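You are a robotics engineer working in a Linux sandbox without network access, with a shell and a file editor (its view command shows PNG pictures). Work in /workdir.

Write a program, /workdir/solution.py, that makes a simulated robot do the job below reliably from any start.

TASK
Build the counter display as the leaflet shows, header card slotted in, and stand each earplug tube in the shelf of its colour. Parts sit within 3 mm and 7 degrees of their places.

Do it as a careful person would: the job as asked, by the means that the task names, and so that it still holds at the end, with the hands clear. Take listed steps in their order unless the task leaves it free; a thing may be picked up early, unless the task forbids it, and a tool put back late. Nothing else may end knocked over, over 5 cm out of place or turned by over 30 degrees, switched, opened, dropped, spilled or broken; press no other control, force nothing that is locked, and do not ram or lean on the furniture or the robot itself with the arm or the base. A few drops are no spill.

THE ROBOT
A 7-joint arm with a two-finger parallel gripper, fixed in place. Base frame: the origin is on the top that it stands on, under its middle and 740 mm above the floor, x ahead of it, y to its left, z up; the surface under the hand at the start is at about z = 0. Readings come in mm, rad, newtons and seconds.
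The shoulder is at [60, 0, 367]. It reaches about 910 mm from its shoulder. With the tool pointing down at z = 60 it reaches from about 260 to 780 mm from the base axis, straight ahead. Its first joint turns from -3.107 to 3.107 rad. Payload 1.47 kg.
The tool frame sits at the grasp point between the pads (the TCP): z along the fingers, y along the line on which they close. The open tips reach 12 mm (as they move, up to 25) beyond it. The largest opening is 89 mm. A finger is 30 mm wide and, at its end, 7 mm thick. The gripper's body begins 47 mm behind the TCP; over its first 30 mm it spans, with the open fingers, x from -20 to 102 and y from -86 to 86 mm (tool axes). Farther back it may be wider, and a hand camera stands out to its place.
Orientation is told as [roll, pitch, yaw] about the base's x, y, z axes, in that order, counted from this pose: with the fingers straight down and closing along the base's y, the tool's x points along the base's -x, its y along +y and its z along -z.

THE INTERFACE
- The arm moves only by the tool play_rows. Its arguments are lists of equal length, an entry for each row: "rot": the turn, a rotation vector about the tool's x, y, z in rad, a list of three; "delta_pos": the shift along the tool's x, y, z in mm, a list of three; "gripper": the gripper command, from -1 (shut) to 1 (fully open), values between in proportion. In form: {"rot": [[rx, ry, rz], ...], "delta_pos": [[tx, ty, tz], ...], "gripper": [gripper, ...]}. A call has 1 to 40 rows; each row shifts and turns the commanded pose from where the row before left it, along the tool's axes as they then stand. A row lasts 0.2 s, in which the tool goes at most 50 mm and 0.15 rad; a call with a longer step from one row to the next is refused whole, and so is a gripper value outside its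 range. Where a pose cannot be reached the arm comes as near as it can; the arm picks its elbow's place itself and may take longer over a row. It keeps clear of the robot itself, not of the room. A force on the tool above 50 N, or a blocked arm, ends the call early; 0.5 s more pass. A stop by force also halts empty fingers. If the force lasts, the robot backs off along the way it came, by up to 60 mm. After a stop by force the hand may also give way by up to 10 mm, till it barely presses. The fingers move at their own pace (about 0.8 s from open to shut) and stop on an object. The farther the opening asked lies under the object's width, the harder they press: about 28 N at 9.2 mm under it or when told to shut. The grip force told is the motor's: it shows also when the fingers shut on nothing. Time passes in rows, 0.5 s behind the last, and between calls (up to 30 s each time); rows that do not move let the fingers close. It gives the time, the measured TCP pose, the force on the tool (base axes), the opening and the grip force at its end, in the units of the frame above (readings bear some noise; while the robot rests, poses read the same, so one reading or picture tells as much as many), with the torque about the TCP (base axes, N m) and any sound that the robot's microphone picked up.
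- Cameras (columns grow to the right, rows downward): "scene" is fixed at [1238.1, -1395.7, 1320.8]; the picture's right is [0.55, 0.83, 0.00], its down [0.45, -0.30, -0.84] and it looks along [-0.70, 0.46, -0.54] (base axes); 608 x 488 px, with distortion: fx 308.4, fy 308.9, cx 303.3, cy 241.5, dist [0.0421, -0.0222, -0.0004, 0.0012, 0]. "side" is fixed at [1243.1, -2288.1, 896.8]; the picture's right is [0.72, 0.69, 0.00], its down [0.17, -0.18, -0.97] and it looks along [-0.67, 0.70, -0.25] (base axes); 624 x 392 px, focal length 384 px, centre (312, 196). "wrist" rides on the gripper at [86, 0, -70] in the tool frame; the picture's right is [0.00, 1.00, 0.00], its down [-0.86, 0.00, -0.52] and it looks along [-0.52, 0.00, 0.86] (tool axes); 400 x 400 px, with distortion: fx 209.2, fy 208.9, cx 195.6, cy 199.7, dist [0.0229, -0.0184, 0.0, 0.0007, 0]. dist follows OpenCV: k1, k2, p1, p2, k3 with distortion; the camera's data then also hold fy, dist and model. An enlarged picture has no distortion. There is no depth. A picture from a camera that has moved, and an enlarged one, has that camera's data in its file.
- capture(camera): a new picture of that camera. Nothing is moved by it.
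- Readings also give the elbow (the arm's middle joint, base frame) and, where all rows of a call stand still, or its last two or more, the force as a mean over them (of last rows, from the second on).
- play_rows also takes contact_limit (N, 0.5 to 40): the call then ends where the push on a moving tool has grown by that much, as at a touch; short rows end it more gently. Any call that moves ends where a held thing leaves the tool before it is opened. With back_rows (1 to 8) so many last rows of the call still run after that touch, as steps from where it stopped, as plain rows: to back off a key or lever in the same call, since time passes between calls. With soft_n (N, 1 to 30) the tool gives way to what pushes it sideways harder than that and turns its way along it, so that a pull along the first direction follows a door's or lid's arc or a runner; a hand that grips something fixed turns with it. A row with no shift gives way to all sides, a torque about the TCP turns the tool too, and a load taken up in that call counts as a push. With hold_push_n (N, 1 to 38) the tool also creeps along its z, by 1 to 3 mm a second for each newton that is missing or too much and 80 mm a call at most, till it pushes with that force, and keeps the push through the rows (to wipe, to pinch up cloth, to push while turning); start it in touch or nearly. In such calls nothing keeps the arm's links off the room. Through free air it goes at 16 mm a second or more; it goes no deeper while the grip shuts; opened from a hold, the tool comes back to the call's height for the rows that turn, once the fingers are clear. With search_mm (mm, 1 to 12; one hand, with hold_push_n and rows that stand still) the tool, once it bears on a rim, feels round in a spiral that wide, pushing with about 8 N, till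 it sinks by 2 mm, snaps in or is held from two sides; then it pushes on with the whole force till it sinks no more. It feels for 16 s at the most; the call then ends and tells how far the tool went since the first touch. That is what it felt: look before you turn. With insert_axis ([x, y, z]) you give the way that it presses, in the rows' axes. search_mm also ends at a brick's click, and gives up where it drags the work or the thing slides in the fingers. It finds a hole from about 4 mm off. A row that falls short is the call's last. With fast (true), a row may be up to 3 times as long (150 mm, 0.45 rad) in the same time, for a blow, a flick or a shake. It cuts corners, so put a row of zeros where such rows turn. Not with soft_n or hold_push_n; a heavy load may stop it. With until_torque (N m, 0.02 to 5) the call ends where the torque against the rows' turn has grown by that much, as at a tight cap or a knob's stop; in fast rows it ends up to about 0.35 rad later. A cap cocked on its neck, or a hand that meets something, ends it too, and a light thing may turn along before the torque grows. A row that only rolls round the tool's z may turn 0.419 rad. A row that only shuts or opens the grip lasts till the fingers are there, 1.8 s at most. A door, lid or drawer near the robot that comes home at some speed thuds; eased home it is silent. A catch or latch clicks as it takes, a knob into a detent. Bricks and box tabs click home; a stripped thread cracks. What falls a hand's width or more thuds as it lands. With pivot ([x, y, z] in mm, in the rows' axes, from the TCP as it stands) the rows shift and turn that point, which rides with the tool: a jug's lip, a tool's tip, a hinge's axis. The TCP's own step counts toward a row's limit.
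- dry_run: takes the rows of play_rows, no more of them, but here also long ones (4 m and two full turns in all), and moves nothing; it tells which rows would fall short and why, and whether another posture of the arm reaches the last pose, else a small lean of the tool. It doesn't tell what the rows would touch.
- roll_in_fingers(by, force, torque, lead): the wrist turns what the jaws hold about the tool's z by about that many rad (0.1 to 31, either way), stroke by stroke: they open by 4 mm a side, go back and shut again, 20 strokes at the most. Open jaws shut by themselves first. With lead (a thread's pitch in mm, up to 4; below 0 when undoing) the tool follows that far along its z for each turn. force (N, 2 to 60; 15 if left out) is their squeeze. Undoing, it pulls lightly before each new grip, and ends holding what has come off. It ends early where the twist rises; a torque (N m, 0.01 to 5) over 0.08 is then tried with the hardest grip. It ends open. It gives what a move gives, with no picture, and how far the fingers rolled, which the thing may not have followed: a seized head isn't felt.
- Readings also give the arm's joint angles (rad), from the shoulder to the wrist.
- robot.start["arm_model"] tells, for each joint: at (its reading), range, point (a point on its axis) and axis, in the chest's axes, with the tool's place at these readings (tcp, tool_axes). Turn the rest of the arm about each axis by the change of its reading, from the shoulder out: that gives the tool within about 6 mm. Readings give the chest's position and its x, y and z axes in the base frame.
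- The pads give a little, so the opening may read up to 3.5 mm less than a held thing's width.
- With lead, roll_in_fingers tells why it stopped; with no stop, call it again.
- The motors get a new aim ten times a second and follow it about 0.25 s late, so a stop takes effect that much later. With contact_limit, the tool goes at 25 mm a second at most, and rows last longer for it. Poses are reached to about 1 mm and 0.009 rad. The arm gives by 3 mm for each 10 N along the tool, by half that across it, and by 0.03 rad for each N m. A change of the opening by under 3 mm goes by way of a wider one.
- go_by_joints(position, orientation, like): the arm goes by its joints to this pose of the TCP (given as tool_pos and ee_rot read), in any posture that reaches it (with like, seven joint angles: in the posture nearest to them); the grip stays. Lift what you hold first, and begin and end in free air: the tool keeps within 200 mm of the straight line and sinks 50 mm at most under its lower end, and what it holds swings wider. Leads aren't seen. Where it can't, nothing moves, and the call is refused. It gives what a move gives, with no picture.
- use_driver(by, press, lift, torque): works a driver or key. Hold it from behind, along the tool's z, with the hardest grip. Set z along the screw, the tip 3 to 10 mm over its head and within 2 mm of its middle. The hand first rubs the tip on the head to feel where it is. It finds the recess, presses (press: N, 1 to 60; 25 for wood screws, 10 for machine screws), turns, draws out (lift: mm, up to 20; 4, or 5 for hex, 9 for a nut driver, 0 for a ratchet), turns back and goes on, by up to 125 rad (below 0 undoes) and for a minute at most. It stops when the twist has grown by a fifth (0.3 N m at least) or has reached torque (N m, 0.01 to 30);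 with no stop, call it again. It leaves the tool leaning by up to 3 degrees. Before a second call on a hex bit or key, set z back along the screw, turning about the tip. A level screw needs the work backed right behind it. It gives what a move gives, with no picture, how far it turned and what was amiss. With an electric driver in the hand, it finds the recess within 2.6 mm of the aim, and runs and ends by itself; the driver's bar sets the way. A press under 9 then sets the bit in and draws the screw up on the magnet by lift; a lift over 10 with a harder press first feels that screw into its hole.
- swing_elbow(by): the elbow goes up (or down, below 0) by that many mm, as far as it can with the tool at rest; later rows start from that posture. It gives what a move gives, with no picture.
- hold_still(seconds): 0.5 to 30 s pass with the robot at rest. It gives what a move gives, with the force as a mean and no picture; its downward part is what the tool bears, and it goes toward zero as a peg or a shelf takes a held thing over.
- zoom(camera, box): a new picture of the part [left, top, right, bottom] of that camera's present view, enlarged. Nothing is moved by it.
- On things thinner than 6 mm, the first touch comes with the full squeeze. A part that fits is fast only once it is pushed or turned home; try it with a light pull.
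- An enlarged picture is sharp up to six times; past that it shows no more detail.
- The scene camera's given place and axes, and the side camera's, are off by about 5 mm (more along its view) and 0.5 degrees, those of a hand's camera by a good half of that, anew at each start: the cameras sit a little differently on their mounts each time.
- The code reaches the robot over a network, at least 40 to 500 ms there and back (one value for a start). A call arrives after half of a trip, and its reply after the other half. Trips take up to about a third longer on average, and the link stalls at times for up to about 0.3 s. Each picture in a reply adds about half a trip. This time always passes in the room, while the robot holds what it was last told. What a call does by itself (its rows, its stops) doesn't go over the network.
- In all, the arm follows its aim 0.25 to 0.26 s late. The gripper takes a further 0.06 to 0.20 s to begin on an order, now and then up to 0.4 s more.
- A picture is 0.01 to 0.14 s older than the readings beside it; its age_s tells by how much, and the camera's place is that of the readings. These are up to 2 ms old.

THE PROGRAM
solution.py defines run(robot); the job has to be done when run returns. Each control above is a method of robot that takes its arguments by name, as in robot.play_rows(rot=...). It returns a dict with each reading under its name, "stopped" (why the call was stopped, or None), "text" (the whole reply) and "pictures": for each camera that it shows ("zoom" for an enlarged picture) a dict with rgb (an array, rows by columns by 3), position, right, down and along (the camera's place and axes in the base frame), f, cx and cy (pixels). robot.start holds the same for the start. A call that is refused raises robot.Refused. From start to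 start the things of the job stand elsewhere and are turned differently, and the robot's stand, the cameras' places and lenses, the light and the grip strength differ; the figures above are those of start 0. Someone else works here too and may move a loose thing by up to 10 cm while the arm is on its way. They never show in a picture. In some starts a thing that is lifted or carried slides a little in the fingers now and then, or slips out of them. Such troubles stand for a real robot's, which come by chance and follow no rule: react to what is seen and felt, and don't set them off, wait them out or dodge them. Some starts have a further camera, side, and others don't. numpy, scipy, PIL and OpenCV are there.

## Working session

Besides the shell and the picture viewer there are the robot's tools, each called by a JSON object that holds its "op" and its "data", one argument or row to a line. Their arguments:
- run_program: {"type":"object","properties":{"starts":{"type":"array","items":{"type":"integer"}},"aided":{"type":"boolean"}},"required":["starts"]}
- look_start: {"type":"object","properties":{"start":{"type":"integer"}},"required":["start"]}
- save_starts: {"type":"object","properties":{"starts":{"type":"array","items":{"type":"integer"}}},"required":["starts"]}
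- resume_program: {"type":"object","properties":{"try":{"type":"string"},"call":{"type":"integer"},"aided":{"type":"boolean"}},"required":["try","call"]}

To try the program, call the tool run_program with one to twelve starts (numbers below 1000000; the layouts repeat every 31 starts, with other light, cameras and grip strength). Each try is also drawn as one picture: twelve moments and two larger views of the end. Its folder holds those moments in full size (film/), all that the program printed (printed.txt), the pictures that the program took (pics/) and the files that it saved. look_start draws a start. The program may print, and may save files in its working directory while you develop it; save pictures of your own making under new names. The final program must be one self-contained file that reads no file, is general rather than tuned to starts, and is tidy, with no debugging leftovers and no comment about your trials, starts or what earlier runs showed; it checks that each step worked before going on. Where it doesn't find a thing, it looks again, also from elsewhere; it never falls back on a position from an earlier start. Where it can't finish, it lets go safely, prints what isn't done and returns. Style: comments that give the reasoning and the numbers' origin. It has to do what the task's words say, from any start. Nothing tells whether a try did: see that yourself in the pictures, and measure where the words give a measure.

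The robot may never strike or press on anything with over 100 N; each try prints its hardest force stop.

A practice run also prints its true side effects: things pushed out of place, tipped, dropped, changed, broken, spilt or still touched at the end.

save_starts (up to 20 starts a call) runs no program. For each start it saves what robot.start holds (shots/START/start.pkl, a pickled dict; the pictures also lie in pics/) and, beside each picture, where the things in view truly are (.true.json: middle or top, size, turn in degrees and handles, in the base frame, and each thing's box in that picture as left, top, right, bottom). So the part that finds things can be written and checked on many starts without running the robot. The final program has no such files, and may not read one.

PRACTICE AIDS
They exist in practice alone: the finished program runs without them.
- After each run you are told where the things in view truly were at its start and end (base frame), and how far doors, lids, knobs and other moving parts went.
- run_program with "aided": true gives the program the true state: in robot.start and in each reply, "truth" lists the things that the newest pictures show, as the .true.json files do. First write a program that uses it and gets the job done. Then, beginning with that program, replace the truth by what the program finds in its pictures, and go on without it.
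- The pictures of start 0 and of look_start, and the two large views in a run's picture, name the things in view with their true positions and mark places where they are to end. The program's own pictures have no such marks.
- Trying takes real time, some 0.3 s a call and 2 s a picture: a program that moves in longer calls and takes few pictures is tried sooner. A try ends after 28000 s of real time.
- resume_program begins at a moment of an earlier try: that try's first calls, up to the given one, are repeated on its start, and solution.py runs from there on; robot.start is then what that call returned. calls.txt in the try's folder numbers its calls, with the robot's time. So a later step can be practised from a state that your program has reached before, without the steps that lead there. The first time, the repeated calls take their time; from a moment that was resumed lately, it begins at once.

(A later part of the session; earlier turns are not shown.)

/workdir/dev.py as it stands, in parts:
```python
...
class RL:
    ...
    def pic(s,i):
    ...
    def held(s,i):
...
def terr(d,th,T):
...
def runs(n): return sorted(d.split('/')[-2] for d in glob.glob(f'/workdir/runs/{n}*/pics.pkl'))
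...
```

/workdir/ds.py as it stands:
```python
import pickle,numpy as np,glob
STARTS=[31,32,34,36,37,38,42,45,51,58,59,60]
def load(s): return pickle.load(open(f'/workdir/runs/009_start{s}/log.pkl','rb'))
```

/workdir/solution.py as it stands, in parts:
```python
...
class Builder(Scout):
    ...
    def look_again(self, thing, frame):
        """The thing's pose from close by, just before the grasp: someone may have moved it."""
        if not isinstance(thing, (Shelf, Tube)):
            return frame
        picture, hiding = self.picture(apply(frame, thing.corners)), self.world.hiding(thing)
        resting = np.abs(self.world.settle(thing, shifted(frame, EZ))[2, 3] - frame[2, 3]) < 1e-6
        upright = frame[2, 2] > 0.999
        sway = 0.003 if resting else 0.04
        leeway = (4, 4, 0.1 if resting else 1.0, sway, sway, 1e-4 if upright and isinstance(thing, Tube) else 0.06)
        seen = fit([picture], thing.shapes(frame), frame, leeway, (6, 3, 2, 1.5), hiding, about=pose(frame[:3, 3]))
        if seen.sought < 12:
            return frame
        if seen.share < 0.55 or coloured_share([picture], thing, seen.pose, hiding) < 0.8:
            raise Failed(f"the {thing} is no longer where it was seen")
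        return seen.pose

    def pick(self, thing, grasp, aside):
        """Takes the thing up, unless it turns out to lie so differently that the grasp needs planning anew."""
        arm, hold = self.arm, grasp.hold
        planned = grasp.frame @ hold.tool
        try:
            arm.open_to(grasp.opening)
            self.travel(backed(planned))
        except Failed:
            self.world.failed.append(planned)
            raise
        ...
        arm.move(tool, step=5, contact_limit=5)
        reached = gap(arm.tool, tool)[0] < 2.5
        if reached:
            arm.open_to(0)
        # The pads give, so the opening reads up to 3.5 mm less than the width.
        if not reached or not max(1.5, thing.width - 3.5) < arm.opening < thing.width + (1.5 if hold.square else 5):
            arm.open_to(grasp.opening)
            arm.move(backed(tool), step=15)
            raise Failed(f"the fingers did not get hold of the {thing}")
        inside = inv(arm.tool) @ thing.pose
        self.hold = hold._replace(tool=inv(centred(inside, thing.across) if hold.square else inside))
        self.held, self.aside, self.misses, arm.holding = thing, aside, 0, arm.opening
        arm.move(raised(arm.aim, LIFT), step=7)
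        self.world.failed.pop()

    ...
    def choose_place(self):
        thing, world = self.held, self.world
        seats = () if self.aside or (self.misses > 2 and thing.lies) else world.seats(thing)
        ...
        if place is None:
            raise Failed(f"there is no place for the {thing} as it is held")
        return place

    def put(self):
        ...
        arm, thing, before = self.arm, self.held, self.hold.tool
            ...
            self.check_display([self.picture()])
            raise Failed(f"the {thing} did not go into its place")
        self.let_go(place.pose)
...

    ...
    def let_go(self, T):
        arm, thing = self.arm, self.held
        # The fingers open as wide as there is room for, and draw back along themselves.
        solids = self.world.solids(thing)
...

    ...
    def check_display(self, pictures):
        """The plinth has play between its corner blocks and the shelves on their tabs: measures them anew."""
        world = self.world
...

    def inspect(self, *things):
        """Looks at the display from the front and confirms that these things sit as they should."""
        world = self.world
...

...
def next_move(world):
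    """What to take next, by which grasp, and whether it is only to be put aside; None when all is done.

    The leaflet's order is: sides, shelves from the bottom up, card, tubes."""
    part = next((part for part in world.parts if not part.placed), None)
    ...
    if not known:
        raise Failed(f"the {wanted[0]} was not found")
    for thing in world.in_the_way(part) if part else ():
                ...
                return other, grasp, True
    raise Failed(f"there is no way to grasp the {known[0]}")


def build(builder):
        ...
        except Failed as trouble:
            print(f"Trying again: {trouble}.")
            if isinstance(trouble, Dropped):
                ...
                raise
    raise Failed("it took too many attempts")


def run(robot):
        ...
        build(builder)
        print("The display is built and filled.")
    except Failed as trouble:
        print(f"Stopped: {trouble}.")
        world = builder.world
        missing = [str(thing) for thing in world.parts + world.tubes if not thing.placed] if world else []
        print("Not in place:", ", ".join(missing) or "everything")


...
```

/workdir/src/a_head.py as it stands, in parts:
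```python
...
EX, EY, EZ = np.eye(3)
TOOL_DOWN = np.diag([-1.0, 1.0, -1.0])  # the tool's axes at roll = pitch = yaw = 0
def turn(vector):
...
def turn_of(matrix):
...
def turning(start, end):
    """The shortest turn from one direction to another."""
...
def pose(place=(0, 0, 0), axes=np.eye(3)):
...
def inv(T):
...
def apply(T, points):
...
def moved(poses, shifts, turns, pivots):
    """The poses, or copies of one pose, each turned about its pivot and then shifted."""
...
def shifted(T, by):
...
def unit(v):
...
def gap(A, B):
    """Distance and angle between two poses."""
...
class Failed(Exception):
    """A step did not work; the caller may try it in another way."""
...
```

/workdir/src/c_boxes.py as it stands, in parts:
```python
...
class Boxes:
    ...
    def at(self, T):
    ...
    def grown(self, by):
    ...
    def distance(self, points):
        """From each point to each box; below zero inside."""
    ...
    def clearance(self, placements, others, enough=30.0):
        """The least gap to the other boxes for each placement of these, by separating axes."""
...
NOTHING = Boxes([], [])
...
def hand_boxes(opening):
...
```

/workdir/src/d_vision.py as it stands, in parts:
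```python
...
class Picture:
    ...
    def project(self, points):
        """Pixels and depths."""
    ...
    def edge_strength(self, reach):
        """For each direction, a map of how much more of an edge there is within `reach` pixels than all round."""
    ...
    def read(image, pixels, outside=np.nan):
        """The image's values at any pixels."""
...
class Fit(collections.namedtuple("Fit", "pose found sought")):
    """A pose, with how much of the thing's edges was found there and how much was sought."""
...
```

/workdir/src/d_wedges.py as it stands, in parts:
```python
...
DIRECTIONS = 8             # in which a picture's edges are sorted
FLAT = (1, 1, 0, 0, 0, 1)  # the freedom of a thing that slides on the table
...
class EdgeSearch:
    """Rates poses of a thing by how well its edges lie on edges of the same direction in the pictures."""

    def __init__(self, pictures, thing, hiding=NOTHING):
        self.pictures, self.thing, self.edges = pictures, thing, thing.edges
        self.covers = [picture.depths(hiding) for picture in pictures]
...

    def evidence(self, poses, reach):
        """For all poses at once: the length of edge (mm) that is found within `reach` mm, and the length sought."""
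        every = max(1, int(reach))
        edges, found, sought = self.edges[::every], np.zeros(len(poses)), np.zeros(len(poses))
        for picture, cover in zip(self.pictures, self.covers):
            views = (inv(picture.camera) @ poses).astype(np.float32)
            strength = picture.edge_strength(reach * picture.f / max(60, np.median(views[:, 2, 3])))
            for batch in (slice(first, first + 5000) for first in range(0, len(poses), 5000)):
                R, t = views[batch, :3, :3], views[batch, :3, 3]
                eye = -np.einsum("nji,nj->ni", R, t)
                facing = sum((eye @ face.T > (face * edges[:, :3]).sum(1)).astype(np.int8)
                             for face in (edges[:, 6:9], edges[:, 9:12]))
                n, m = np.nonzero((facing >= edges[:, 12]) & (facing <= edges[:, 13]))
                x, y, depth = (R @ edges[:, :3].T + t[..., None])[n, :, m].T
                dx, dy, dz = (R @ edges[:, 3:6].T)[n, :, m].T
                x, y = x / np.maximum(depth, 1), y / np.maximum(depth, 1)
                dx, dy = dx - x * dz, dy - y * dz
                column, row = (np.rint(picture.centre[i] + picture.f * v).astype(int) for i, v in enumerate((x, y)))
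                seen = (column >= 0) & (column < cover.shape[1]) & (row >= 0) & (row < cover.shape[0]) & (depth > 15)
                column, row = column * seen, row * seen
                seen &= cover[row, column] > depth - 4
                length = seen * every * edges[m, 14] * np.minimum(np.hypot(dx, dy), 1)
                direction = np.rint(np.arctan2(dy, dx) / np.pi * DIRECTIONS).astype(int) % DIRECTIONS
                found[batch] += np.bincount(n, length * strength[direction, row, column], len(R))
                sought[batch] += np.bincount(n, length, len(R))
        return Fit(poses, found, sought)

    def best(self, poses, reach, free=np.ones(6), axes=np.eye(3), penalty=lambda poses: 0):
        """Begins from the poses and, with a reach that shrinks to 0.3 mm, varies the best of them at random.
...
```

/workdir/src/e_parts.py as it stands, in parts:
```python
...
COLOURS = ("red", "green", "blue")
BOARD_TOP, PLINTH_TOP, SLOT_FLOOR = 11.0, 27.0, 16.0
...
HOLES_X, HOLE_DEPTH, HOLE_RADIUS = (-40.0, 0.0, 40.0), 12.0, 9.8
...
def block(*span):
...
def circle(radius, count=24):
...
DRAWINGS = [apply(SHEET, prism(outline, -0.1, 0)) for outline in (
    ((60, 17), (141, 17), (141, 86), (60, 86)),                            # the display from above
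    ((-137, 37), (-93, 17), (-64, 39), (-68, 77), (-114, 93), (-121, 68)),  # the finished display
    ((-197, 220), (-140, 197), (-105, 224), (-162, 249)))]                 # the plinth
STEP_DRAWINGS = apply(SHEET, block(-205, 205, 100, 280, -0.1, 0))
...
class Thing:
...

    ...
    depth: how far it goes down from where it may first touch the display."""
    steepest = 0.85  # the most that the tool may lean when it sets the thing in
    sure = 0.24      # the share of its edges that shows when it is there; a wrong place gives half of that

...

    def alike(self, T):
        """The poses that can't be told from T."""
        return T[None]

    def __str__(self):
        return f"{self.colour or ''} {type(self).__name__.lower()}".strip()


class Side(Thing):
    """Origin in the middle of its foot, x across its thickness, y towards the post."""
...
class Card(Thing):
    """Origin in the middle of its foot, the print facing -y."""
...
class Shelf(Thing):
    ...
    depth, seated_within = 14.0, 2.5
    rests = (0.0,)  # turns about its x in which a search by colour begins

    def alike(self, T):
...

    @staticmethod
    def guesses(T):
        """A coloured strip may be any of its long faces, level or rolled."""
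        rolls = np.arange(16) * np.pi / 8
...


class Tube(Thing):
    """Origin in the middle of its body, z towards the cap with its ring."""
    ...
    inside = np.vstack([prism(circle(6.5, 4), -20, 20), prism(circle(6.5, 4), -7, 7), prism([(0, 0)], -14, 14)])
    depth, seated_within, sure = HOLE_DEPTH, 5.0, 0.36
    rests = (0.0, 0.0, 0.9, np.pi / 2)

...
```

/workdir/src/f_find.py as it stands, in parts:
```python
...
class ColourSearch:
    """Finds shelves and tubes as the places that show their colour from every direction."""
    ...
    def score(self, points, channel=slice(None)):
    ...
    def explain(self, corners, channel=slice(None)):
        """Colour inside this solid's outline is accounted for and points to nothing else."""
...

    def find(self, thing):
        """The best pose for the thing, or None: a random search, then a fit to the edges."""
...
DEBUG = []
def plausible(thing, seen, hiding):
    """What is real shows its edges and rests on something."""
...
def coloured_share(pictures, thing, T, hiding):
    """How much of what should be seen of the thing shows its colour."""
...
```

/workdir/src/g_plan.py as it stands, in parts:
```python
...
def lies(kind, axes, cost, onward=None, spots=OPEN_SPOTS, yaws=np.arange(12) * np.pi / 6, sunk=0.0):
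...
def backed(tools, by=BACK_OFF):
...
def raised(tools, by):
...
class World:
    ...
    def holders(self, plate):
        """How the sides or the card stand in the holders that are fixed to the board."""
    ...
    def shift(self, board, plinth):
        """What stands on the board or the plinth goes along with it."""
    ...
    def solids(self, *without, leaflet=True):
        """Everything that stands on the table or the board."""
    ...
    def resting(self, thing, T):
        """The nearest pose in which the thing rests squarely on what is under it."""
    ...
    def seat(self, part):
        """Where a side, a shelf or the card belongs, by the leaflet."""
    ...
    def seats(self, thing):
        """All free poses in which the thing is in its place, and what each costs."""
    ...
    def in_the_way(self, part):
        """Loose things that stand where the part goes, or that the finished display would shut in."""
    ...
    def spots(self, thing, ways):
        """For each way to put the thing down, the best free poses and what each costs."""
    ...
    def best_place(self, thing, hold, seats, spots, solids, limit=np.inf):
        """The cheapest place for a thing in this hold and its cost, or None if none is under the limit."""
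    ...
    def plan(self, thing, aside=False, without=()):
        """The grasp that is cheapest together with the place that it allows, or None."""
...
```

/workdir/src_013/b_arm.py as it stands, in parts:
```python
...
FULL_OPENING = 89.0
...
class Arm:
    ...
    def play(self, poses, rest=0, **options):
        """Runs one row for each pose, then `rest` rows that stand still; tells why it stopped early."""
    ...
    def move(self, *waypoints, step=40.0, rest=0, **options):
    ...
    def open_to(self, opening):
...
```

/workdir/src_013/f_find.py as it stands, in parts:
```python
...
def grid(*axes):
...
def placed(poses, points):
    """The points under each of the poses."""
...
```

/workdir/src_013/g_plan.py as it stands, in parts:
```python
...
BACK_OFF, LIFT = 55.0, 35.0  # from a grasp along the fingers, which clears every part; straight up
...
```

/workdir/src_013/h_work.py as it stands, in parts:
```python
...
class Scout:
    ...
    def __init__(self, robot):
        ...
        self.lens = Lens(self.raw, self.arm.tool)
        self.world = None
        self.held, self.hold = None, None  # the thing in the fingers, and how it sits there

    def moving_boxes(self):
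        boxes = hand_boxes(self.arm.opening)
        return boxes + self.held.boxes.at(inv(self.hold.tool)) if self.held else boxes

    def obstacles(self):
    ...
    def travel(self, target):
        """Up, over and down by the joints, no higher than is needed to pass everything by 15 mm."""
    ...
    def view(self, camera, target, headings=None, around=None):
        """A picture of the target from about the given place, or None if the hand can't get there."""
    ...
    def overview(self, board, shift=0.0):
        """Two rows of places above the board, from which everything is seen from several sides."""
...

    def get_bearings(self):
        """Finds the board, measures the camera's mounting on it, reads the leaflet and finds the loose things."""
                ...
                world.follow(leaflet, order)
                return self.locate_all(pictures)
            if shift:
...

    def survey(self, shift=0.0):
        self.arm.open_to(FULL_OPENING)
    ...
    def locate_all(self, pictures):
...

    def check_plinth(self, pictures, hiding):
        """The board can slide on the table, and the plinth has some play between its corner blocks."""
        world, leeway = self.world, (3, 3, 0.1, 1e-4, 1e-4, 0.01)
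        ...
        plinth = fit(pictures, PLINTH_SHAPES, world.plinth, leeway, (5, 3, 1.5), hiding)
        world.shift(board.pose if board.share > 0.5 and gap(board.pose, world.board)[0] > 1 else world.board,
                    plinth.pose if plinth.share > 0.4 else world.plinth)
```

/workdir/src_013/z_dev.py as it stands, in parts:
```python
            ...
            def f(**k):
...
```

```bash
cd /workdir && python3 - <<'E'
p='/workdir/src/f_find.py';s=open(p).read()
a=s.index("    def find(self, thing):");b=s.index("def plausible(")
s=s[:a]+'''    def guesses(self, thing):
        """Poses in which the thing would fill a patch of its colour, by a random search; none if there is no patch."""
        channel, count = COLOURS.index(thing.colour), 3000
        seeds = self.space[self.score(self.space, channel) > 0.3]
        if len(seeds) < 3:
            return []
        poses = np.tile(np.eye(4), (count, 1, 1))
        poses[:, :3, :3] = (turn(np.outer(self.random.uniform(0, 2 * np.pi, count), EZ))
                            @ turn(np.outer(self.random.choice(thing.rests, count), EY)))
        poses[:, :3, 3] = self.random.choice(seeds, count)
        for spread in (8, 6, 5, 4, 3, 2, 1.5, 1, 0):
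            points = placed(poses, thing.inside)
            scores = np.where(points[..., 2] > 0, self.score(points, channel), -1).mean(1)
            poses = np.repeat(poses[np.argsort(-scores)[:int(5 + 5 * spread)]], 16, 0)
            noise = self.random.normal(0, 0.6 * spread, (len(poses), 6))
            noise[::16] = 0
            poses[:, :3, :3] = poses[:, :3, :3] @ turn(noise[:, 3:] / np.maximum(thing.sway, 20))
            poses[:, :3, 3] += noise[:, :3]
        return [guess for T in poses[::16] for guess in thing.guesses(T)] if scores.max() > 0.25 else []

    def find(self, thing, match):
        """The thing's pose or None.  `match` fits its edges; a patch that is something else is passed over."""
        edges = EdgeSearch(self.pictures, thing, self.hiding)
        for _ in range(4):
            if not (guesses := self.guesses(thing)):
                break
            seen = match(edges, guesses, 4.0)
            real = plausible(thing, seen, self.hiding)
            self.explain(apply(seen.pose if real else guesses[0], thing.corners), COLOURS.index(thing.colour))
            if real:
                return seen.pose
        return None


def tumbled(plate, spread, count=100000):
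    """Random poses in which a side or the card lies about flat, near where it was last known to be."""
    random, middle = np.random.default_rng(int(spread)), plate.marks.mean(0)
    normal = np.eye(3)[np.ptp(plate.corners, axis=0).argmin()]
    poses = np.array([pose(axes=turning(normal, way * EZ)) @ pose(-middle) for way in (1, -1)])[random.integers(2, size=count)]
    leans = 0.12 * random.standard_cauchy((count, 1)) * unit(random.normal(size=(count, 3)) * [1, 1, 0])
    poses = moved(moved(poses, 0, np.outer(random.uniform(0, 2 * np.pi, count), EZ), np.zeros(3)), 0, leans, np.zeros(3))
    poses[:, :2, 3] += apply(plate.last, middle)[:2] + random.normal(0, spread, (count, 2))
    poses[:, 2, 3] += random.uniform(0, PLINTH_TOP, count) - placed(poses, plate.corners)[..., 2].min(1)
    return poses


'''+s[b:]
open(p,'w').write(s)

p='/workdir/src/e_parts.py';s=open(p).read()
s=s.replace("    rests = (0.0,)  # turns about its x in which a search by colour begins\n","    rests = (0.0, 0.0, 0.0, np.pi / 2)  # turns about its y in which a search by colour begins\n")
open(p,'w').write(s)

p='/workdir/src/h_work.py';s=open(p).read()
s=s.replace('''        boxes = hand_boxes(self.arm.opening)
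        return boxes + self.held.boxes.at(inv(self.hold.tool)) if self.held else boxes
''','''        """The hand and what it holds, in the tool's frame, with room for that to slide by 15 mm."""
        boxes = hand_boxes(self.arm.opening)
        for slide in (0, 15) if self.held else ():
            boxes += self.held.boxes.at(pose(slide * EZ) @ inv(self.hold.tool))
        return boxes
''')
s=s.replace("return self.locate_all(pictures)","return self.locate(pictures)")
a=s.index("    def survey(self");b=s.index("    def check_plinth(")
s=s[:a]+'''    def survey(self):
        """Looks everything over anew, each time from somewhat other places."""
        self.surveys += 1
        self.arm.open_to(FULL_OPENING)
        pictures = self.overview(self.world.board, (45, 0, -45)[self.surveys % 3])
        self.check_plinth(pictures, self.world.hiding(), 2.5)
        self.locate(pictures)

    def locate(self, pictures):
        """Finds all loose shelves and tubes, and a side or the card if it has been lost."""
        world = self.world
        lost = [plate for plate in world.sides + [world.card] if plate.pose is None]
        for plate in lost:
            plate.pose = self.find_plate(plate, pictures)
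        loose = [thing for thing in world.shelves + world.tubes if not thing.placed]
        space = grid(np.arange(-480, 520, 7.0), np.arange(-330, 290, 7.0), np.arange(6, 150, 8.0)).reshape(-1, 3)
        search = ColourSearch(pictures, world.hiding(*loose), apply(world.board, space))
        for drawing in DRAWINGS[:2] + [STEP_DRAWINGS]:
            search.explain(apply(world.leaflet, drawing))
        for thing in world.shelves + world.tubes + [world.card]:
            if thing not in loose and thing.pose is not None:
                search.explain(apply(thing.pose, thing.corners), COLOURS.index(thing.colour or "blue"))
        for thing in loose:
            thing.pose = search.find(thing, world.match)
        for thing in lost + loose:
            if thing.pose is not None and (thing.pose[2, 2] < 0.9999 or thing.last is not None):
                self.look_closely(thing)

    def find_plate(self, plate, pictures):
        """A side or the card is sought by its edges: where it was, where it may stand, and fallen over."""
        world = self.world
        hiding = world.hiding()
        for other in world.sides:  # so that one side isn't taken for the other
            hiding += NOTHING if other.pose is None else other.boxes.at(other.pose).grown(6)
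        search = EdgeSearch(pictures, plate, hiding)
        seen = max([search.best([plate.last, *world.holders(plate), *world.seats(plate)[0]], 5.0)]
                   + [search.best(tumbled(plate, spread + self.surveys), 7.0) for spread in (50, 110)], key=lambda seen: seen.score)
        if plate is world.card and seen.pose[:3, 0] @ plate.last[:3, 0] < 0:
            seen = seen._replace(pose=seen.pose @ pose(axes=turn(EZ * np.pi)))  # it topples without turning round
        return seen.pose if plausible(plate, seen, hiding) else None

    def look_closely(self, thing):
        """For a thing that leans or has fallen: its exact pose, and on which side its cap or its holes are."""
        middle, height = apply(thing.pose, thing.marks.mean(0)), 150 + np.ptp(thing.corners, axis=0).max() / 2
        pictures = [self.view(middle + (*offset, height), middle, around=apply(thing.pose, thing.corners))
                    for offset in circle(75, 3)]
        if pictures := [picture for picture in pictures if picture]:
            search = EdgeSearch(pictures, thing, self.world.hiding(thing))
            guesses = [thing.pose] + [thing.pose @ pose(axes=turn(EX * np.pi))] * bool(thing.colour)
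            thing.pose = max((self.world.match(search, guess, 5.0) for guess in guesses), key=lambda seen: seen.score).pose

'''+s[b:]
s=s.replace('''    def check_plinth(self, pictures, hiding):
        """The board can slide on the table, and the plinth has some play between its corner blocks."""''','''    def check_plinth(self, pictures, hiding, noise=0.0):
        """The board can slide on the table, and the plinth has some play between its corner blocks."""''')
s=s.replace('''        world.shift(board.pose if board.share > 0.5 and gap(board.pose, world.board)[0] > 1 else world.board,
                    plinth.pose if plinth.share > 0.4 else world.plinth)''','''        world.shift(board.pose if board.share > 0.5 and gap(board.pose, world.board)[0] > noise + 1 else world.board,
                    plinth.pose if plinth.share > 0.4 and gap(plinth.pose, world.plinth)[0] > noise else world.plinth)''')
s=s.replace("        self.world = None\n","        self.world, self.surveys = None, 0\n")
open(p,'w').write(s)
E
cat > t2.py <<'E'
from dev import *
A={};bad=[];DEBUG=[]
for run in runs('013')[int(sys.argv[1])::2]:
  R=RL(run);ii=[i for i,d in enumerate(R.L) if d['tag']=='get_bearings']
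  j=[i for i,d in enumerate(R.L) if d['world'] and d['world'][3]][0];w=R.world(j);P=[R.pic(i) for i in ii]
  for p in P: p.lens=R.pic(j).lens
  tr={}
  for i in ii:
    for t in R.L[i]['truth'] or []: tr[tuple(t['centre'])]=t
  d=dict(truth=list(tr.values()))
  loose=w.shelves+w.tubes;t0=time.time()
  space=apply(w.board,grid(np.arange(-480, 520, 7.0), np.arange(-330, 290, 7.0), np.arange(6, 150, 8.0)).reshape(-1, 3))
  S=ColourSearch(P,w.hiding(*loose),space)
  for drawing in DRAWINGS[:2] + [STEP_DRAWINGS]: S.explain(apply(w.leaflet, drawing))
  S.explain(apply(w.card.pose, Card.corners), 2)
  def match(search,g,reach):
    free=search.best(g,reach);sq=search.best(w.resting(search.thing,free.pose),reach+2,FLAT)
    r=sq if sq.score>.88*free.score else free;DEBUG.append((r,sq.score/free.score));return r
  for th in loose:
    DEBUG.clear();T=S.find(th,match)
    if T is None: print(run,th,'NONE',[round(f.share,2) for f,_ in DEBUG]);continue
    e,a,b=terr(d,th,T);f,ratio=DEBUG[-1];da=abs(a-b) if b<90 else min(abs(a-b),abs(180-a-b))
    A.setdefault(type(th).__name__,[]).append((np.linalg.norm(e) if b<20 or isinstance(th,Shelf) else 0,da,f.share,ratio))
    if A[type(th).__name__][-1][0]>2 or da>.6 or len(DEBUG)>1 or b not in(0,90): print(run[9:],th,e,round(a),b,[round(f.share,2) for f,_ in DEBUG],round(ratio,2))
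  for c in COLOURS:
    for K in (Tube,Shelf):
      DEBUG.clear();S.find(K(c),match);bad+=[round(float(f.share),2) for f,_ in DEBUG]
print('time',round(time.time()-t0))
for k,v in A.items(): print(k,len(v),'err tilt share ratio\n',np.percentile(v,[0,5,50,90,100],axis=0))
print('false',sorted(bad)[-8:])
E
(timeout 570 python3 t2.py 0 > v/f0.txt 2>&1 & timeout 570 python3 t2.py 1 > v/f1.txt 2>&1; wait; cat v/f0.txt v/f1.txt | sed 's/np.float64//g')
```

```text
(no output)
```

```bash
cd /workdir && sed -i "s/for run in runs('013')\[int(sys.argv\[1\])::2\]:/for run in runs('013')[int(sys.argv[1])::int(sys.argv[2])]:/" t2.py && env | grep -i thread; uptime; ps aux --sort=-%cpu | head -4 | cut -c1-150; timeout 500 python3 -u -m cProfile -o v/prof t2.py 0 12 | sed 's/np.float64//g'; python3 -c "
import pstats;pstats.Stats('v/prof').sort_stats('tottime').print_stats(8)" | tail -14 | cut -c1-150
```

```text
 00:47:39 up  5:37,  0 users,  load average: 3.38, 3.36, 2.29
USER       PID %CPU %MEM    VSZ   RSS TTY      STAT START   TIME COMMAND
root      2736  0.2  0.0      0     0 ?        I    Dec22   0:40 [kdamond.0]
root         1  0.2  0.3  65792 13628 ?        S<Ll Dec22   0:54 /process_api --firecracker-init --addr 0.0.0.0:2024 --max-ws-buffer-size 32768 --bloc
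100 green shelf [ 0.54  0.01 -0.23] 5 5 [(0.43)] 0.4
100 red tube [-4.96  5.35  2.78] 80 90 [(0.3)] 0.83
time 50
Shelf 3 err tilt share ratio
 [[0.59 0.   0.43 0.4 ]
 [0.62 0.   0.43 0.46]
 [0.87 0.   0.44 0.98]
 [1.3  0.19 0.44 0.99]
 [1.41 0.24 0.44 0.99]]
Tube 9 err tilt share ratio
 [[ 0.    0.    0.28  0.83]
 [ 0.    0.    0.28  0.89]
 [ 0.53  0.    0.41  0.99]
 [ 0.83  2.04  0.45  1.01]
 [ 0.85 10.21  0.46  1.06]]
false []
   Ordered by: internal time
   List reduced from 2496 to 8 due to restriction <8>

   ncalls  tottime  percall  cumtime  percall filename:lineno(function)
      276   37.779    0.137   45.821    0.166 /workdir/src/d_wedges.py:60(evidence)
     4164    3.139    0.001    3.139    0.001 {method 'nonzero' of 'numpy.ndarray' objects}
    12420    1.319    0.000    1.532    0.000 /workdir/src/d_wedges.py:70(<genexpr>)
      285    1.080    0.004    1.982    0.007 /workdir/src/d_vision.py:87(depths)
    12420    0.989    0.000    1.334    0.000 /workdir/src/d_wedges.py:77(<genexpr>)
    91018    0.731    0.000    0.731    0.000 {method 'astype' of 'numpy.ndarray' objects}
    13800    0.562    0.000    1.098    0.000 /workdir/src/d_vision.py:40(project)
    84677    0.516    0.000    0.516    0.000 {method 'reduce' of 'numpy.ufunc' objects}
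```

```bash
cd /workdir && python3 - <<'E'
p='/workdir/src/d_wedges.py';s=open(p).read()
a=s.index("        every = max(1, int(reach))");b=s.index("        return Fit(poses, found, sought)")
s=s[:a]+'''        every = max(1, int(reach))
        edges, found, sought = self.edges[::every], np.zeros(len(poses)), np.zeros(len(poses))
        points, directions, *faces = (edges[:, i:i + 3].T.copy() for i in (0, 3, 6, 9))
        for picture, cover in zip(self.pictures, self.covers):
            views = (inv(picture.camera) @ poses).astype(np.float32)
            strength = picture.edge_strength(reach * picture.f / max(60, np.median(views[:, 2, 3])))
            for batch in np.array_split(np.arange(len(poses)), 1 + len(poses) * len(edges) // 30000):
                R, t = views[batch, :3, :3].transpose(1, 0, 2).copy(), views[batch, :3, 3].T[..., None]
                eye = -(R * t).sum(0)
                facing = sum((eye @ face > (face * points).sum(0)).astype(np.int8) for face in faces)
                shown = np.flatnonzero((facing >= edges[:, 12]) & (facing <= edges[:, 13]))
                x, y, depth = (R @ points + t).reshape(3, -1).take(shown, 1)
                dx, dy, dz = (R @ directions).reshape(3, -1).take(shown, 1)
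                x, y = x / np.maximum(depth, 1), y / np.maximum(depth, 1)
                dx, dy = dx - x * dz, dy - y * dz
                column, row = (np.rint(float(picture.centre[i]) + picture.f * v).astype(int) for i, v in enumerate((x, y)))
                seen = (column >= 0) & (column < cover.shape[1]) & (row >= 0) & (row < cover.shape[0]) & (depth > 15)
                pixel, (which, edge) = (row * cover.shape[1] + column) * seen, np.divmod(shown, len(edges))
                seen &= cover.take(pixel) > depth - 4
                length = seen * edges[:, 14].take(edge) * np.minimum(np.sqrt(dx * dx + dy * dy), 1) * every
                direction = np.rint(np.arctan2(dy, dx) * (DIRECTIONS / np.pi)).astype(int) % DIRECTIONS
                found[batch] += np.bincount(which, length * strength.take(direction * cover.size + pixel), len(batch))
                sought[batch] += np.bincount(which, length, len(batch))
'''+s[b:]
s=s.replace('''            views = (inv(picture.camera) @ poses).astype(np.float32)
''','''            views = (inv(picture.camera) @ poses).astype(np.float32)
            pixels = picture.project(placed(poses[::1 + len(poses) // 50], self.thing.corners))[0].reshape(-1, 2)
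            if (pixels.max(0) < 0).any() or (pixels.min(0) > cover.shape[::-1]).any():
                continue
''')
open(p,'w').write(s)
E
export OPENBLAS_NUM_THREADS=1; timeout 500 python3 -u -m cProfile -o v/prof t2.py 0 12 | sed 's/np.float64//g' | head -3; python3 -c "
import pstats;pstats.Stats('v/prof').sort_stats('tottime').print_stats(5)" | tail -8 | cut -c1-150; sed -i '1i import os;os.environ["OPENBLAS_NUM_THREADS"]="1"' dev.py
```

```text
100 green shelf [0.31 0.06 0.36] 4 5 [(0.43)] 0.4
100 red tube [-4.96  5.35  2.78] 80 90 [(0.3)] 0.83
time 25
   ncalls  tottime  percall  cumtime  percall filename:lineno(function)
      276   13.145    0.048   21.415    0.078 /workdir/src/d_wedges.py:60(evidence)
   203171    2.640    0.000    2.640    0.000 {method 'take' of 'numpy.ndarray' objects}
   211256    1.059    0.000    1.059    0.000 {method 'reduce' of 'numpy.ufunc' objects}
      285    1.018    0.004    1.867    0.007 /workdir/src/d_vision.py:87(depths)
   119661    0.784    0.000    1.059    0.000 /workdir/src/d_wedges.py:74(<genexpr>)
```

```bash
cd /workdir && cat > src/i_build.py <<'E'
# ---------------------------------------------------------------------------
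# Handling the parts
# ---------------------------------------------------------------------------
# Where a thing is aimed beside its place, miss after miss.  The chamfers take up 1.5 mm.
PECKS = np.array([(0, 0, 0), (0, 0, 0), (0, 2.2, 0), (0, -2.2, 0), (2.2, 0, 0), (-2.2, 0, 0)])


def apart(thing, A, B):
    """How far the thing moves from the one pose to the other."""
    return np.linalg.norm(apply(A, thing.marks) - apply(B, thing.marks), axis=1).max()


class Builder(Scout):
    def __init__(self, robot):
        super().__init__(robot)
        self.aside = False  # whether the held thing is only to be put out of the way
        self.misses = 0     # how often it has not gone into its place
        self.stale = False  # whether something may have moved since the last survey
        self.doubted = []   # poses at which a close look did not show what a survey had found

    def look_again(self, thing, frame):
        """The thing's pose from close by, just before the grasp: someone may have moved it."""
        picture, hiding = self.picture(apply(frame, thing.corners)), self.world.hiding(thing)
        random, middle = np.random.default_rng(0), apply(frame, thing.marks.mean(0))
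        spread = np.linspace(0, 1, 3000)[:, None]
        turns = spread * random.normal(0, 0.12, (3000, 1)) * EZ
        guesses = moved(frame, spread * random.normal(0, 14, (3000, 3)) * [1, 1, 0], turns, middle)
        seen = EdgeSearch([picture], thing, hiding).best(guesses, 3.0, FLAT)
        if seen.share > thing.sure and (not thing.colour or coloured_share([picture], thing, seen.pose, hiding) > 0.7):
            return seen.pose
        if seen.sought < 25 or any(apart(thing, frame, T) < 6 for T in self.doubted):
            return frame
        self.doubted.append(frame)
        thing.lose()
        raise Failed(f"the {thing} is no longer where it was seen")

    def pick(self, thing, grasp, aside):
        """Takes the thing up, unless it turns out to lie so differently that the grasp needs planning anew."""
        arm, hold = self.arm, grasp.hold
        planned = grasp.frame @ grasp.approach
        self.world.failed.append(planned)
        arm.open_to(grasp.opening)
        self.travel(backed(planned))
        # The camera lies between the fingers' planes, so a plate held by its faces shows only its edge.
        thing.pose = grasp.frame if hold.width < 6 else self.look_again(thing, grasp.frame)
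        tool = thing.pose @ grasp.approach
        far, turned = gap(tool, planned)
        if far > 3 or turned > 0.08:
            self.world.failed.pop()
            return
        self.travel(backed(tool, 30))
        arm.move(tool, step=5, contact_limit=5)
        reached = gap(arm.tool, tool)[0] < 2.5
        if reached:
            arm.open_to(0)
        # The pads give, so the opening reads up to 3.5 mm less than the width.
        if not reached or not max(1.5, hold.width - 3.5) < arm.opening < hold.width + (1.5 if hold.square else 5):
            thing.lose()
            arm.open_to(grasp.opening)
            arm.move(backed(tool), step=15)
            raise Failed(f"the fingers did not get hold of the {thing}")
        self.hold = hold._replace(tool=hold.tool @ pose((inv(tool) @ arm.tool)[:3, 3] * [1, 0, 1]))
        self.held, self.aside, self.misses, arm.holding = thing, aside, 0, arm.opening
        arm.move(raised(arm.aim, LIFT), step=7)
        self.world.failed.pop()

    def look_in_hand(self):
        """Measures how the thing sits in the fingers.

        When the grip fails for a moment, the thing falls a little and swings between the pads."""
        thing, tool, random, count = self.held, self.arm.tool, np.random.default_rng(0), 30000
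        edgeways = self.hold.width < 6
        if edgeways and thing is self.world.card:
            return
        expected, grip, closing = tool @ inv(self.hold.tool), apply(tool, (0, 0, 12)), tool[:3, 1]
        down = unit(closing[2] * closing - EZ)
        # Where the pads grip only a narrow strip, it can also roll about that.
        strip, rolls = (tool[:3, 0], 0.0) if edgeways or isinstance(thing, Tube) else (expected[:3, 0], 1.0)
        swing, roll = random.standard_cauchy((2, count, 1))
        guesses = moved(expected, random.exponential(6, (count, 1)) * down, thing.swing * swing * closing + 0.04 * rolls * roll * strip,
                        grip + random.normal(0, 7, (count, 3)))
        guesses[0] = expected

        def unlikeliness(poses):
            motions = poses @ inv(expected)
            turned, shift = np.linalg.norm(turn_of(motions), axis=1), placed(motions, grip[None])[:, 0] - grip
            fall = np.maximum(shift @ down, 0)
            stray = np.linalg.norm(shift - np.outer(fall, down), axis=1) / (1 + 8 * turned)
            return 3 * np.log1p(turned / 0.03) + 1.5 * np.log1p(fall / 2) + 3 * np.log1p(stray ** 2) + (shift @ closing / 0.6) ** 2

        edges = thing.edges
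        if edgeways:  # only the short edges across a side's steps tell anything
            edges = edges[np.abs(edges[:, 3]) > 0.9] * np.append(np.ones(14), 2).astype(np.float32)
        points = placed(guesses[:12], edges[:, :3]).reshape(-1, 3)
        picture = self.picture(points[(points - grip) @ tool[:3, 0] > 0] if edgeways else points)
        seen = EdgeSearch([picture], thing, edges=edges).best(guesses, 2.0, (1, 0.3, 1, rolls, 1, 0),
                                                              np.column_stack([strip, closing, np.cross(strip, closing)]), unlikeliness)
        if apart(thing, seen.pose, expected) > 1.5:  # less is within the picture's own error
            self.hold = self.hold._replace(tool=inv(seen.pose) @ tool)

    def choose_place(self, final=True):
        """The thing's seat, else a free spot; if it can't be laid down properly, it is lowered as it hangs."""
        thing, world = self.held, self.world
        hanging = lies(thing, TOOL_DOWN @ self.hold.tool[:3, :3].T, 30)
        place, _ = world.best_place(thing, self.hold, world.seats(thing) if final and not self.aside else None,
                                    lambda: world.spots(thing, LIES[type(thing)] * final + hanging), world.solids(thing))
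        if place is None:
            raise Failed(f"there is no place for the {thing} as it is held")
        return place

    def put(self, place):
        """Sets the held thing down there, unless it has slid so far that the place has to be chosen anew."""
        arm, thing, world, before = self.arm, self.held, self.world, self.hold.tool
        world.failed.append(place.pose @ before)
        self.travel(raised(place.pose @ before, thing.depth + 30))
        self.look_in_hand()
        far, turned = gap(before, self.hold.tool)
        if far > 4 or turned > 0.08:
            world.failed.pop()
            return
        tool = shifted(place.pose, world.board[:3, :3] @ PECKS[self.misses % len(PECKS)]) @ self.hold.tool
        above = raised(tool, thing.depth + 12)
        self.travel(above)
        arm.move(raised(tool, -2 if place.within < np.inf else -10), step=5, contact_limit=4)
        if place.within < np.inf and self.press_home(tool) > place.within:
            arm.move(raised(arm.aim, max(0, above[2, 3] + 18 - arm.aim[2, 3])), step=7)
            self.check_display([self.picture()])
            self.misses += 1
            if self.misses % len(PECKS) == 0:
                raise Failed(f"the {thing} did not go into its place")
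            world.failed.pop()
            return
        world.failed.pop()
        self.let_go(place.pose)
        if place.final:
            thing.placed = True
            self.inspect(thing)
        else:  # it may roll, turn or topple
            thing.lose()
            self.stale = True

    def press_home(self, tool):
        """A push takes the thing over the chamfers.  Tells how far above its place it stays."""
        arm = self.arm
        left = arm.tool[2, 3] - tool[2, 3]
        while left > 1.2:
            arm.play([arm.aim], rest=5, hold_push_n=12, insert_axis=(-EZ @ arm.aim[:3, :3]).tolist())
            arm.play([], rest=1)
            before, left = left, arm.tool[2, 3] - tool[2, 3]
            if before - left < 4.5:  # the arm's own give is 3.6 mm
                break
        return left

    def let_go(self, T):
        """The fingers open as wide as there is room for, and draw back along themselves."""
        arm, thing, width = self.arm, self.held, self.hold.width
        roomy = hand_boxes(min(width + SLACKS[0], FULL_OPENING)).clearance([raised(arm.aim, 2)], self.world.solids(thing), 3)[0] > 2
        thing.pose, self.held = T, None
        arm.open_to(width + SLACKS[not roomy])
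        arm.move(backed(raised(arm.aim, 1), 30), step=8)
        arm.move(backed(arm.aim, BACK_OFF - 30))

    def check_display(self, pictures):
        """The plinth has play between its corner blocks and the shelves on their tabs: measures them anew."""
        world = self.world
        carried = self.moving_boxes().at(self.arm.tool) if self.held else NOTHING
        self.check_plinth(pictures, world.hiding(self.held) + carried)
        for shelf in world.shelves:
            if shelf.placed:
                seen = EdgeSearch(pictures, shelf, world.hiding(shelf, self.held) + carried).best(shelf.pose, 1.5, FLAT)
                if seen.share > shelf.sure and seen.sought > 200 and apart(shelf, seen.pose, world.seat(shelf)) < 3.5:
                    shelf.pose = seen.pose

    def inspect(self, *things):
        """Looks at the display from the front and confirms that these things sit as they should."""
        world = self.world
        self.arm.open_to(FULL_OPENING)
        pictures = self.views(world.board, [((0, -160, 280), (0, 0, 70))],
                              around=apply(world.board, np.vstack([block(-150, 150, -130, 0, 11, 20), (0, 57, 150)])))
        if not pictures:
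            raise Failed("the hand can't get in front of the display")
        self.check_display(pictures)
        amiss = [thing for thing in things if not self.sits(thing)]
        for thing in amiss:
            thing.lose()
        if amiss:
            raise Failed(f"the {amiss[0]} does not sit in its place")

    def sits(self, thing):
        return True


E
cat > src/j_run.py <<'E'
# ---------------------------------------------------------------------------
# The job
# ---------------------------------------------------------------------------
def next_move(world):
    """What to take next, by which grasp, and whether it is only to be put aside; None when all is done.

    The leaflet's order is: sides, shelves from the bottom up, card, tubes."""
    steps = [world.sides, *([part] for part in world.shelves + [world.card]), world.tubes]
    wanted = next(filter(None, ([thing for thing in step if not thing.placed] for step in steps)), None)
    if not wanted:
        return None
    known = [thing for thing in wanted if thing.pose is not None]
    if not known or (wanted[0] in world.sides and len(known) < len(wanted)):
        raise Failed(f"the {wanted[0]} was not found")
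    for thing in world.in_the_way(known[0]) if known[0] in world.parts else ():
        if grasp := world.plan(thing, aside=True):
            return thing, grasp, True
    for thing in known:
        if grasp := world.plan(thing):
            return thing, grasp, False
    # Nothing can be grasped as things stand, so the neighbour that is in the way goes first.
    for thing in known:
        near = sorted((other for other in world.loose() if other is not thing),
                      key=lambda other: thing.boxes.at(thing.pose).distance(other.pose[:3, 3]).min())[:4]
        for count, other in enumerate(near, 1):
            if world.plan(thing, without=near[:count]) and (grasp := world.plan(other, aside=True)):
                return other, grasp, True
    for thing in known:
        thing.lose()
    raise Failed(f"there is no way to grasp the {known[0]}")


def build(builder):
    builder.get_bearings()
    world, troubles = builder.world, collections.Counter()
    for _ in range(200):  # 15 things take two steps each if all goes well
        try:
            if builder.held:
                builder.put(builder.choose_place())
            elif builder.stale:
                builder.survey()
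                builder.stale = False
            elif move := next_move(world):
                builder.pick(*move)
            else:
                return builder.inspect(world.card, *world.tubes)
        except Failed as trouble:
            if isinstance(trouble, Dropped):
                builder.held.pose = builder.arm.tool @ inv(builder.hold.tool)
                builder.held.lose()
                builder.held = None
            builder.stale = builder.stale or not builder.held
            troubles[str(trouble)] += 1
            if troubles[str(trouble)] > 5 or troubles.total() > 20:
                raise
            print(f"Trying again: {trouble}.")
    raise Failed("it took too many attempts")


def give_up(builder):
    """Lays down what is in the hand, takes the hand clear and tells what is left to do."""
    world = builder.world
    try:
        for _ in range(4):
            if builder.held:
                builder.put(builder.choose_place(final=False))
        if world:
            builder.views(world.board, [((0, -100, 390), (0, 0, 0))])
    except Failed as trouble:
        print(f"While clearing the hand: {trouble}.")
    missing = [str(thing) for thing in world.parts + world.tubes if not thing.placed] if world else []
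    print("Not in place:", ", ".join(missing) or "everything")


def run(robot):
    builder = Builder(robot)
    try:
        build(builder)
        print("The display is built and filled.")
    except Failed as trouble:
        print(f"Stopped: {trouble}.")
        give_up(builder)
E
python3 - <<'E'
p='/workdir/src/e_parts.py';s=open(p).read()
s=s.replace('''    def alike(self, T):
        """The poses that can't be told from T."""''','''    def lose(self):
        """It is no longer sure where the thing is; a search begins where it last was."""
        self.pose, self.last, self.placed = None, self.pose, False

    def alike(self, T):
        """The poses that can't be told from T."""''')
s=s.replace("    steepest = 0.85  #","    swing = 0.06     # by about how much it turns when it slides in the fingers\n    steepest = 0.85  #")
s=s.replace("depth, seated_within, sure = HOLE_DEPTH, 5.0, 0.36","depth, seated_within, sure, swing = HOLE_DEPTH, 5.0, 0.36, 0.25")
open(p,'w').write(s)
p='/workdir/src/d_wedges.py';s=open(p).read()
s=s.replace('''    def __init__(self, pictures, thing, hiding=NOTHING):
        self.pictures, self.thing, self.edges = pictures, thing, thing.edges''','''    def __init__(self, pictures, thing, hiding=NOTHING, edges=None):
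        self.pictures, self.thing, self.edges = pictures, thing, thing.edges if edges is None else edges''')
open(p,'w').write(s)
E
(timeout 570 python3 -u t2.py 0 2 > v/f0.txt 2>&1 & timeout 570 python3 -u t2.py 1 2 > v/f1.txt 2>&1; wait; cat v/f0.txt v/f1.txt | sed 's/np.float64//g')
```

```text
100 green shelf [0.31 0.06 0.36] 4 5 [(0.43)] 0.4
100 red tube [-4.96  5.35  2.78] 80 90 [(0.3)] 0.83
107 red tube [-0.1  -0.51  1.36] 50 54 [(0.29)] 0.4
121 red tube [-0.16 -0.12  0.85] 48 54 [(0.3)] 0.37
98 green shelf [-0.1 -0.4 -6.5] 180 25 [(0.41)] 0.92
time 21
Shelf 18 err tilt share ratio
 [[  0.47   0.     0.41   0.4 ]
 [  0.51   0.     0.42   0.84]
 [  0.73   0.     0.44   0.99]
 [  1.04   0.2    0.46   1.02]
 [  6.51 155.     0.47   1.13]]
Tube 54 err tilt share ratio
 [[ 0.    0.    0.28  0.37]
 [ 0.    0.    0.3   0.91]
 [ 0.49  0.    0.45  0.99]
 [ 0.84  0.    0.49  1.  ]
 [ 1.08 10.21  0.53  1.06]]
false [0.17, 0.18]
104 blue tube [-0.38 -0.04  1.27] 65 68 [(0.28)] 0.37
120 blue tube [ 0.25 -1.05  1.86] 44 48 [(0.27)] 0.04
122 blue tube [ 0.55 -0.24  1.01] 57 63 [(0.27)] 0.36
96 red shelf [ 1.02  0.08 -0.73] 9 7 [(0.38)] 0.58
96 green tube [ 0.37 -8.68  3.1 ] 80 90 [(0.26)] 0.88
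99 green shelf [ 0.22 -0.93 -0.3 ] 32 31 [(0.36)] 0.44
time 20
Shelf 18 err tilt share ratio
 [[0.57 0.   0.36 0.44]
 [0.61 0.   0.38 0.56]
 [0.84 0.   0.44 1.  ]
 [1.01 0.21 0.47 1.03]
 [1.26 2.02 0.47 1.08]]
Tube 54 err tilt share ratio
 [[0.   0.   0.25 0.04]
 [0.   0.   0.26 0.7 ]
 [0.34 0.   0.44 0.98]
 [0.67 0.   0.51 1.  ]
 [1.05 9.62 0.56 1.01]]
false [0.0, 0.12, 0.15, 0.25]
```

```bash
cd /workdir && python3 - <<'E'
p='/workdir/src/e_parts.py';s=open(p).read()
a=s.index('''    @staticmethod
    def guesses(T):
        """A coloured strip''');b=s.index("class Tube(Thing)")
s=s[:a]+'''    def lookalikes(self, T):
        """A coloured strip may be any of its long faces, level or rolled."""
        return [T @ pose(axes=turn(EX * i * np.pi / 8)) for i in range(16)]


'''+s[b:]
a=s.index('''    @staticmethod
    def guesses(T):''')
s=s[:a]+'''    def lookalikes(self, T):
        """Its cap may be at either end, but it can't stand on the ring."""
        return [guess for guess in (T, T @ pose(axes=turn(EX * np.pi))) if guess[2, 2] > -0.8]


'''
s=s.replace('''        return T[None]

''','''        return T[None]

    def lookalikes(self, T):
        """The poses that only a close look tells from T."""
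        return [T]

''')
open(p,'w').write(s)
p='/workdir/src/f_find.py';s=open(p).read()
s=s.replace('''        return [guess for T in poses[::16] for guess in thing.guesses(T)] if scores.max() > 0.25 else []''','''        return [guess for T in poses[::16] for sunk in (0, 5, 10) for guess in thing.lookalikes(shifted(T, -sunk * EZ))
                if scores.max() > 0.25]''')
open(p,'w').write(s)
p='/workdir/src/h_work.py';s=open(p).read()
s=s.replace('''            guesses = [thing.pose] + [thing.pose @ pose(axes=turn(EX * np.pi))] * bool(thing.colour)
            thing.pose = max((self.world.match(search, guess, 5.0) for guess in guesses), key=lambda seen: seen.score).pose
''','''            fits = [self.world.match(search, guess, 5.0) for guess in thing.lookalikes(thing.pose)]
            thing.pose = max(fits, key=lambda seen: seen.score).pose
''')
open(p,'w').write(s)
E
cat > t.py <<'E'
from dev import *
o=[]
for run in runs('013'):
  R=RL(run)
  for i,d in enumerate(R.L):
    if not d['tag'].endswith('find_cap'): continue
    if i>40 and i%4: continue
    w=R.world(i);p=R.pic(i)
    c=[t for t in w.tubes if t.pose is not None and not t.placed and t.pose[2,2]<.9]
    if not c: continue
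    th=min(c,key=lambda t:np.linalg.norm(p.project(t.pose[:3,3])[0]-200))
    S=EdgeSearch([p],th,w.hiding(th));F=[w.match(S,g,5.) for g in th.lookalikes(th.pose)]
    F.sort(key=lambda f:np.linalg.norm(terr(d,th,f.pose)[0][:2]))
    if len(F)>1: o.append((F[0].score-F[1].score,F[0].score,F[0].share,np.linalg.norm(terr(d,th,F[0].pose)[0]),terr(d,th,F[0].pose)[2],int(run.split('start')[1]),i))
o=np.array(sorted(o));print(len(o));print(o[:14]);print(np.percentile(o,[50,90],axis=0))
E
timeout 570 python3 t.py
```

```text
48
[[  5.46  73.4    0.55   0.5   90.   100.    15.  ]
 [ 12.13  68.22   0.52   0.63  90.   100.   168.  ]
 [ 13.22  72.57   0.54   0.29  90.   120.    40.  ]
 [ 14.12  77.63   0.58   0.71  90.   100.   192.  ]
 [ 14.95  72.15   0.54   0.66  90.    96.    88.  ]
 [ 14.95  73.13   0.55   0.73  90.    96.    15.  ]
 [ 15.02  77.17   0.57   0.8   90.    96.   124.  ]
 [ 15.57  73.24   0.55   0.68  90.    96.   160.  ]
 [ 15.73  69.45   0.53   0.32  90.    96.    16.  ]
 [ 16.35  81.19   0.6    0.95  90.   121.   120.  ]
 [ 17.27  72.35   0.54   0.57  90.   120.   160.  ]
 [ 17.42  72.95   0.55   0.82  90.   120.   124.  ]
 [ 17.46  83.8    0.62   0.39  90.   100.    92.  ]
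 [ 17.95  73.59   0.55   1.01  90.   120.   196.  ]]
[[ 22.39  78.75   0.57   0.66  90.   104.    72.  ]
 [ 28.88  85.58   0.61   2.    90.   121.   174.  ]]
```

```bash
cd /workdir && cat > t.py <<'E'
from dev import *
import types
SEEN=[];_b=EdgeSearch.best
def best(s,*a,**k): r=_b(s,*a,**k);SEEN.append(r);return r
EdgeSearch.best=best
A={}
for run in runs('013')[int(sys.argv[1])::2]:
  R=RL(run);n=0
  for i,d in enumerate(R.L):
    if not d['tag'].endswith('look_again') or i>110: continue
    w=R.world(i);p=R.pic(i);tip=apply(d['tool'],(0,0,75))
    th=min(w.loose(),key=lambda t:t.boxes.at(t.pose).distance(tip).min()+.05*np.linalg.norm(t.pose[:3,3]-tip))
    b=Builder.__new__(Builder);b.world=w;b.doubted=[];b.picture=lambda a:p;T0=th.pose
    true=np.linalg.norm(terr(d,th,T0)[0])
    try: T=b.look_again(th,T0)
    except Failed: T=None
    f=SEEN[-1];cs=coloured_share([p],th,f.pose,w.hiding(th));e=np.linalg.norm(terr(d,th,f.pose)[0][:2])
    if true<5: A.setdefault(type(th).__name__,[]).append((f.share,f.sought,cs,e))
    if T is None or not true<5 or e>1.8: print(run[9:],i,th,'off %.0f'%true,'REJ' if T is None else 'acc','share %.2f sought %.0f col %.2f err %.1f'%(f.share,f.sought,cs,e),flush=True)
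for k,v in A.items(): print(k,len(v),'share sought col err\n',np.percentile(v,[0,5,50,95,100],axis=0))
E
(timeout 570 python3 -u t.py 0 > v/f0.txt 2>&1 & timeout 570 python3 -u t.py 1 > v/f1.txt 2>&1; wait; cat v/f0.txt v/f1.txt)
```

```text
107 44 blue tube off 6 acc share 0.49 sought 193 col 0.92 err 3.4
107 45 blue tube off 6 acc share 0.39 sought 193 col 0.74 err 3.5
Shelf 16 share sought col err
 [[  0.44 526.54   0.88   0.17]
 [  0.47 536.51   0.92   0.2 ]
 [  0.49 541.78   1.     0.43]
 [  0.51 569.09   1.     1.01]
 [  0.53 571.5    1.     1.13]]
Tube 37 share sought col err
 [[  0.55 170.71   0.72   0.08]
 [  0.59 176.15   0.72   0.21]
 [  0.69 192.78   0.93   0.48]
 [  0.77 193.1    1.     0.75]
 [  0.77 193.21   1.     0.76]]
120 61 green tube off 8 REJ share 0.26 sought 191 col 0.17 err 23.0
Shelf 15 share sought col err
 [[  0.39 540.69   0.87   0.26]
 [  0.44 540.69   0.89   0.28]
 [  0.49 545.56   1.     0.41]
 [  0.52 637.22   1.     0.8 ]
 [  0.52 791.04   1.     0.85]]
Tube 38 share sought col err
 [[  0.54 130.     0.76   0.03]
 [  0.58 155.31   0.84   0.13]
 [  0.69 190.17   1.     0.47]
 [  0.76 193.09   1.     0.86]
 [  0.79 194.42   1.     1.02]]
```

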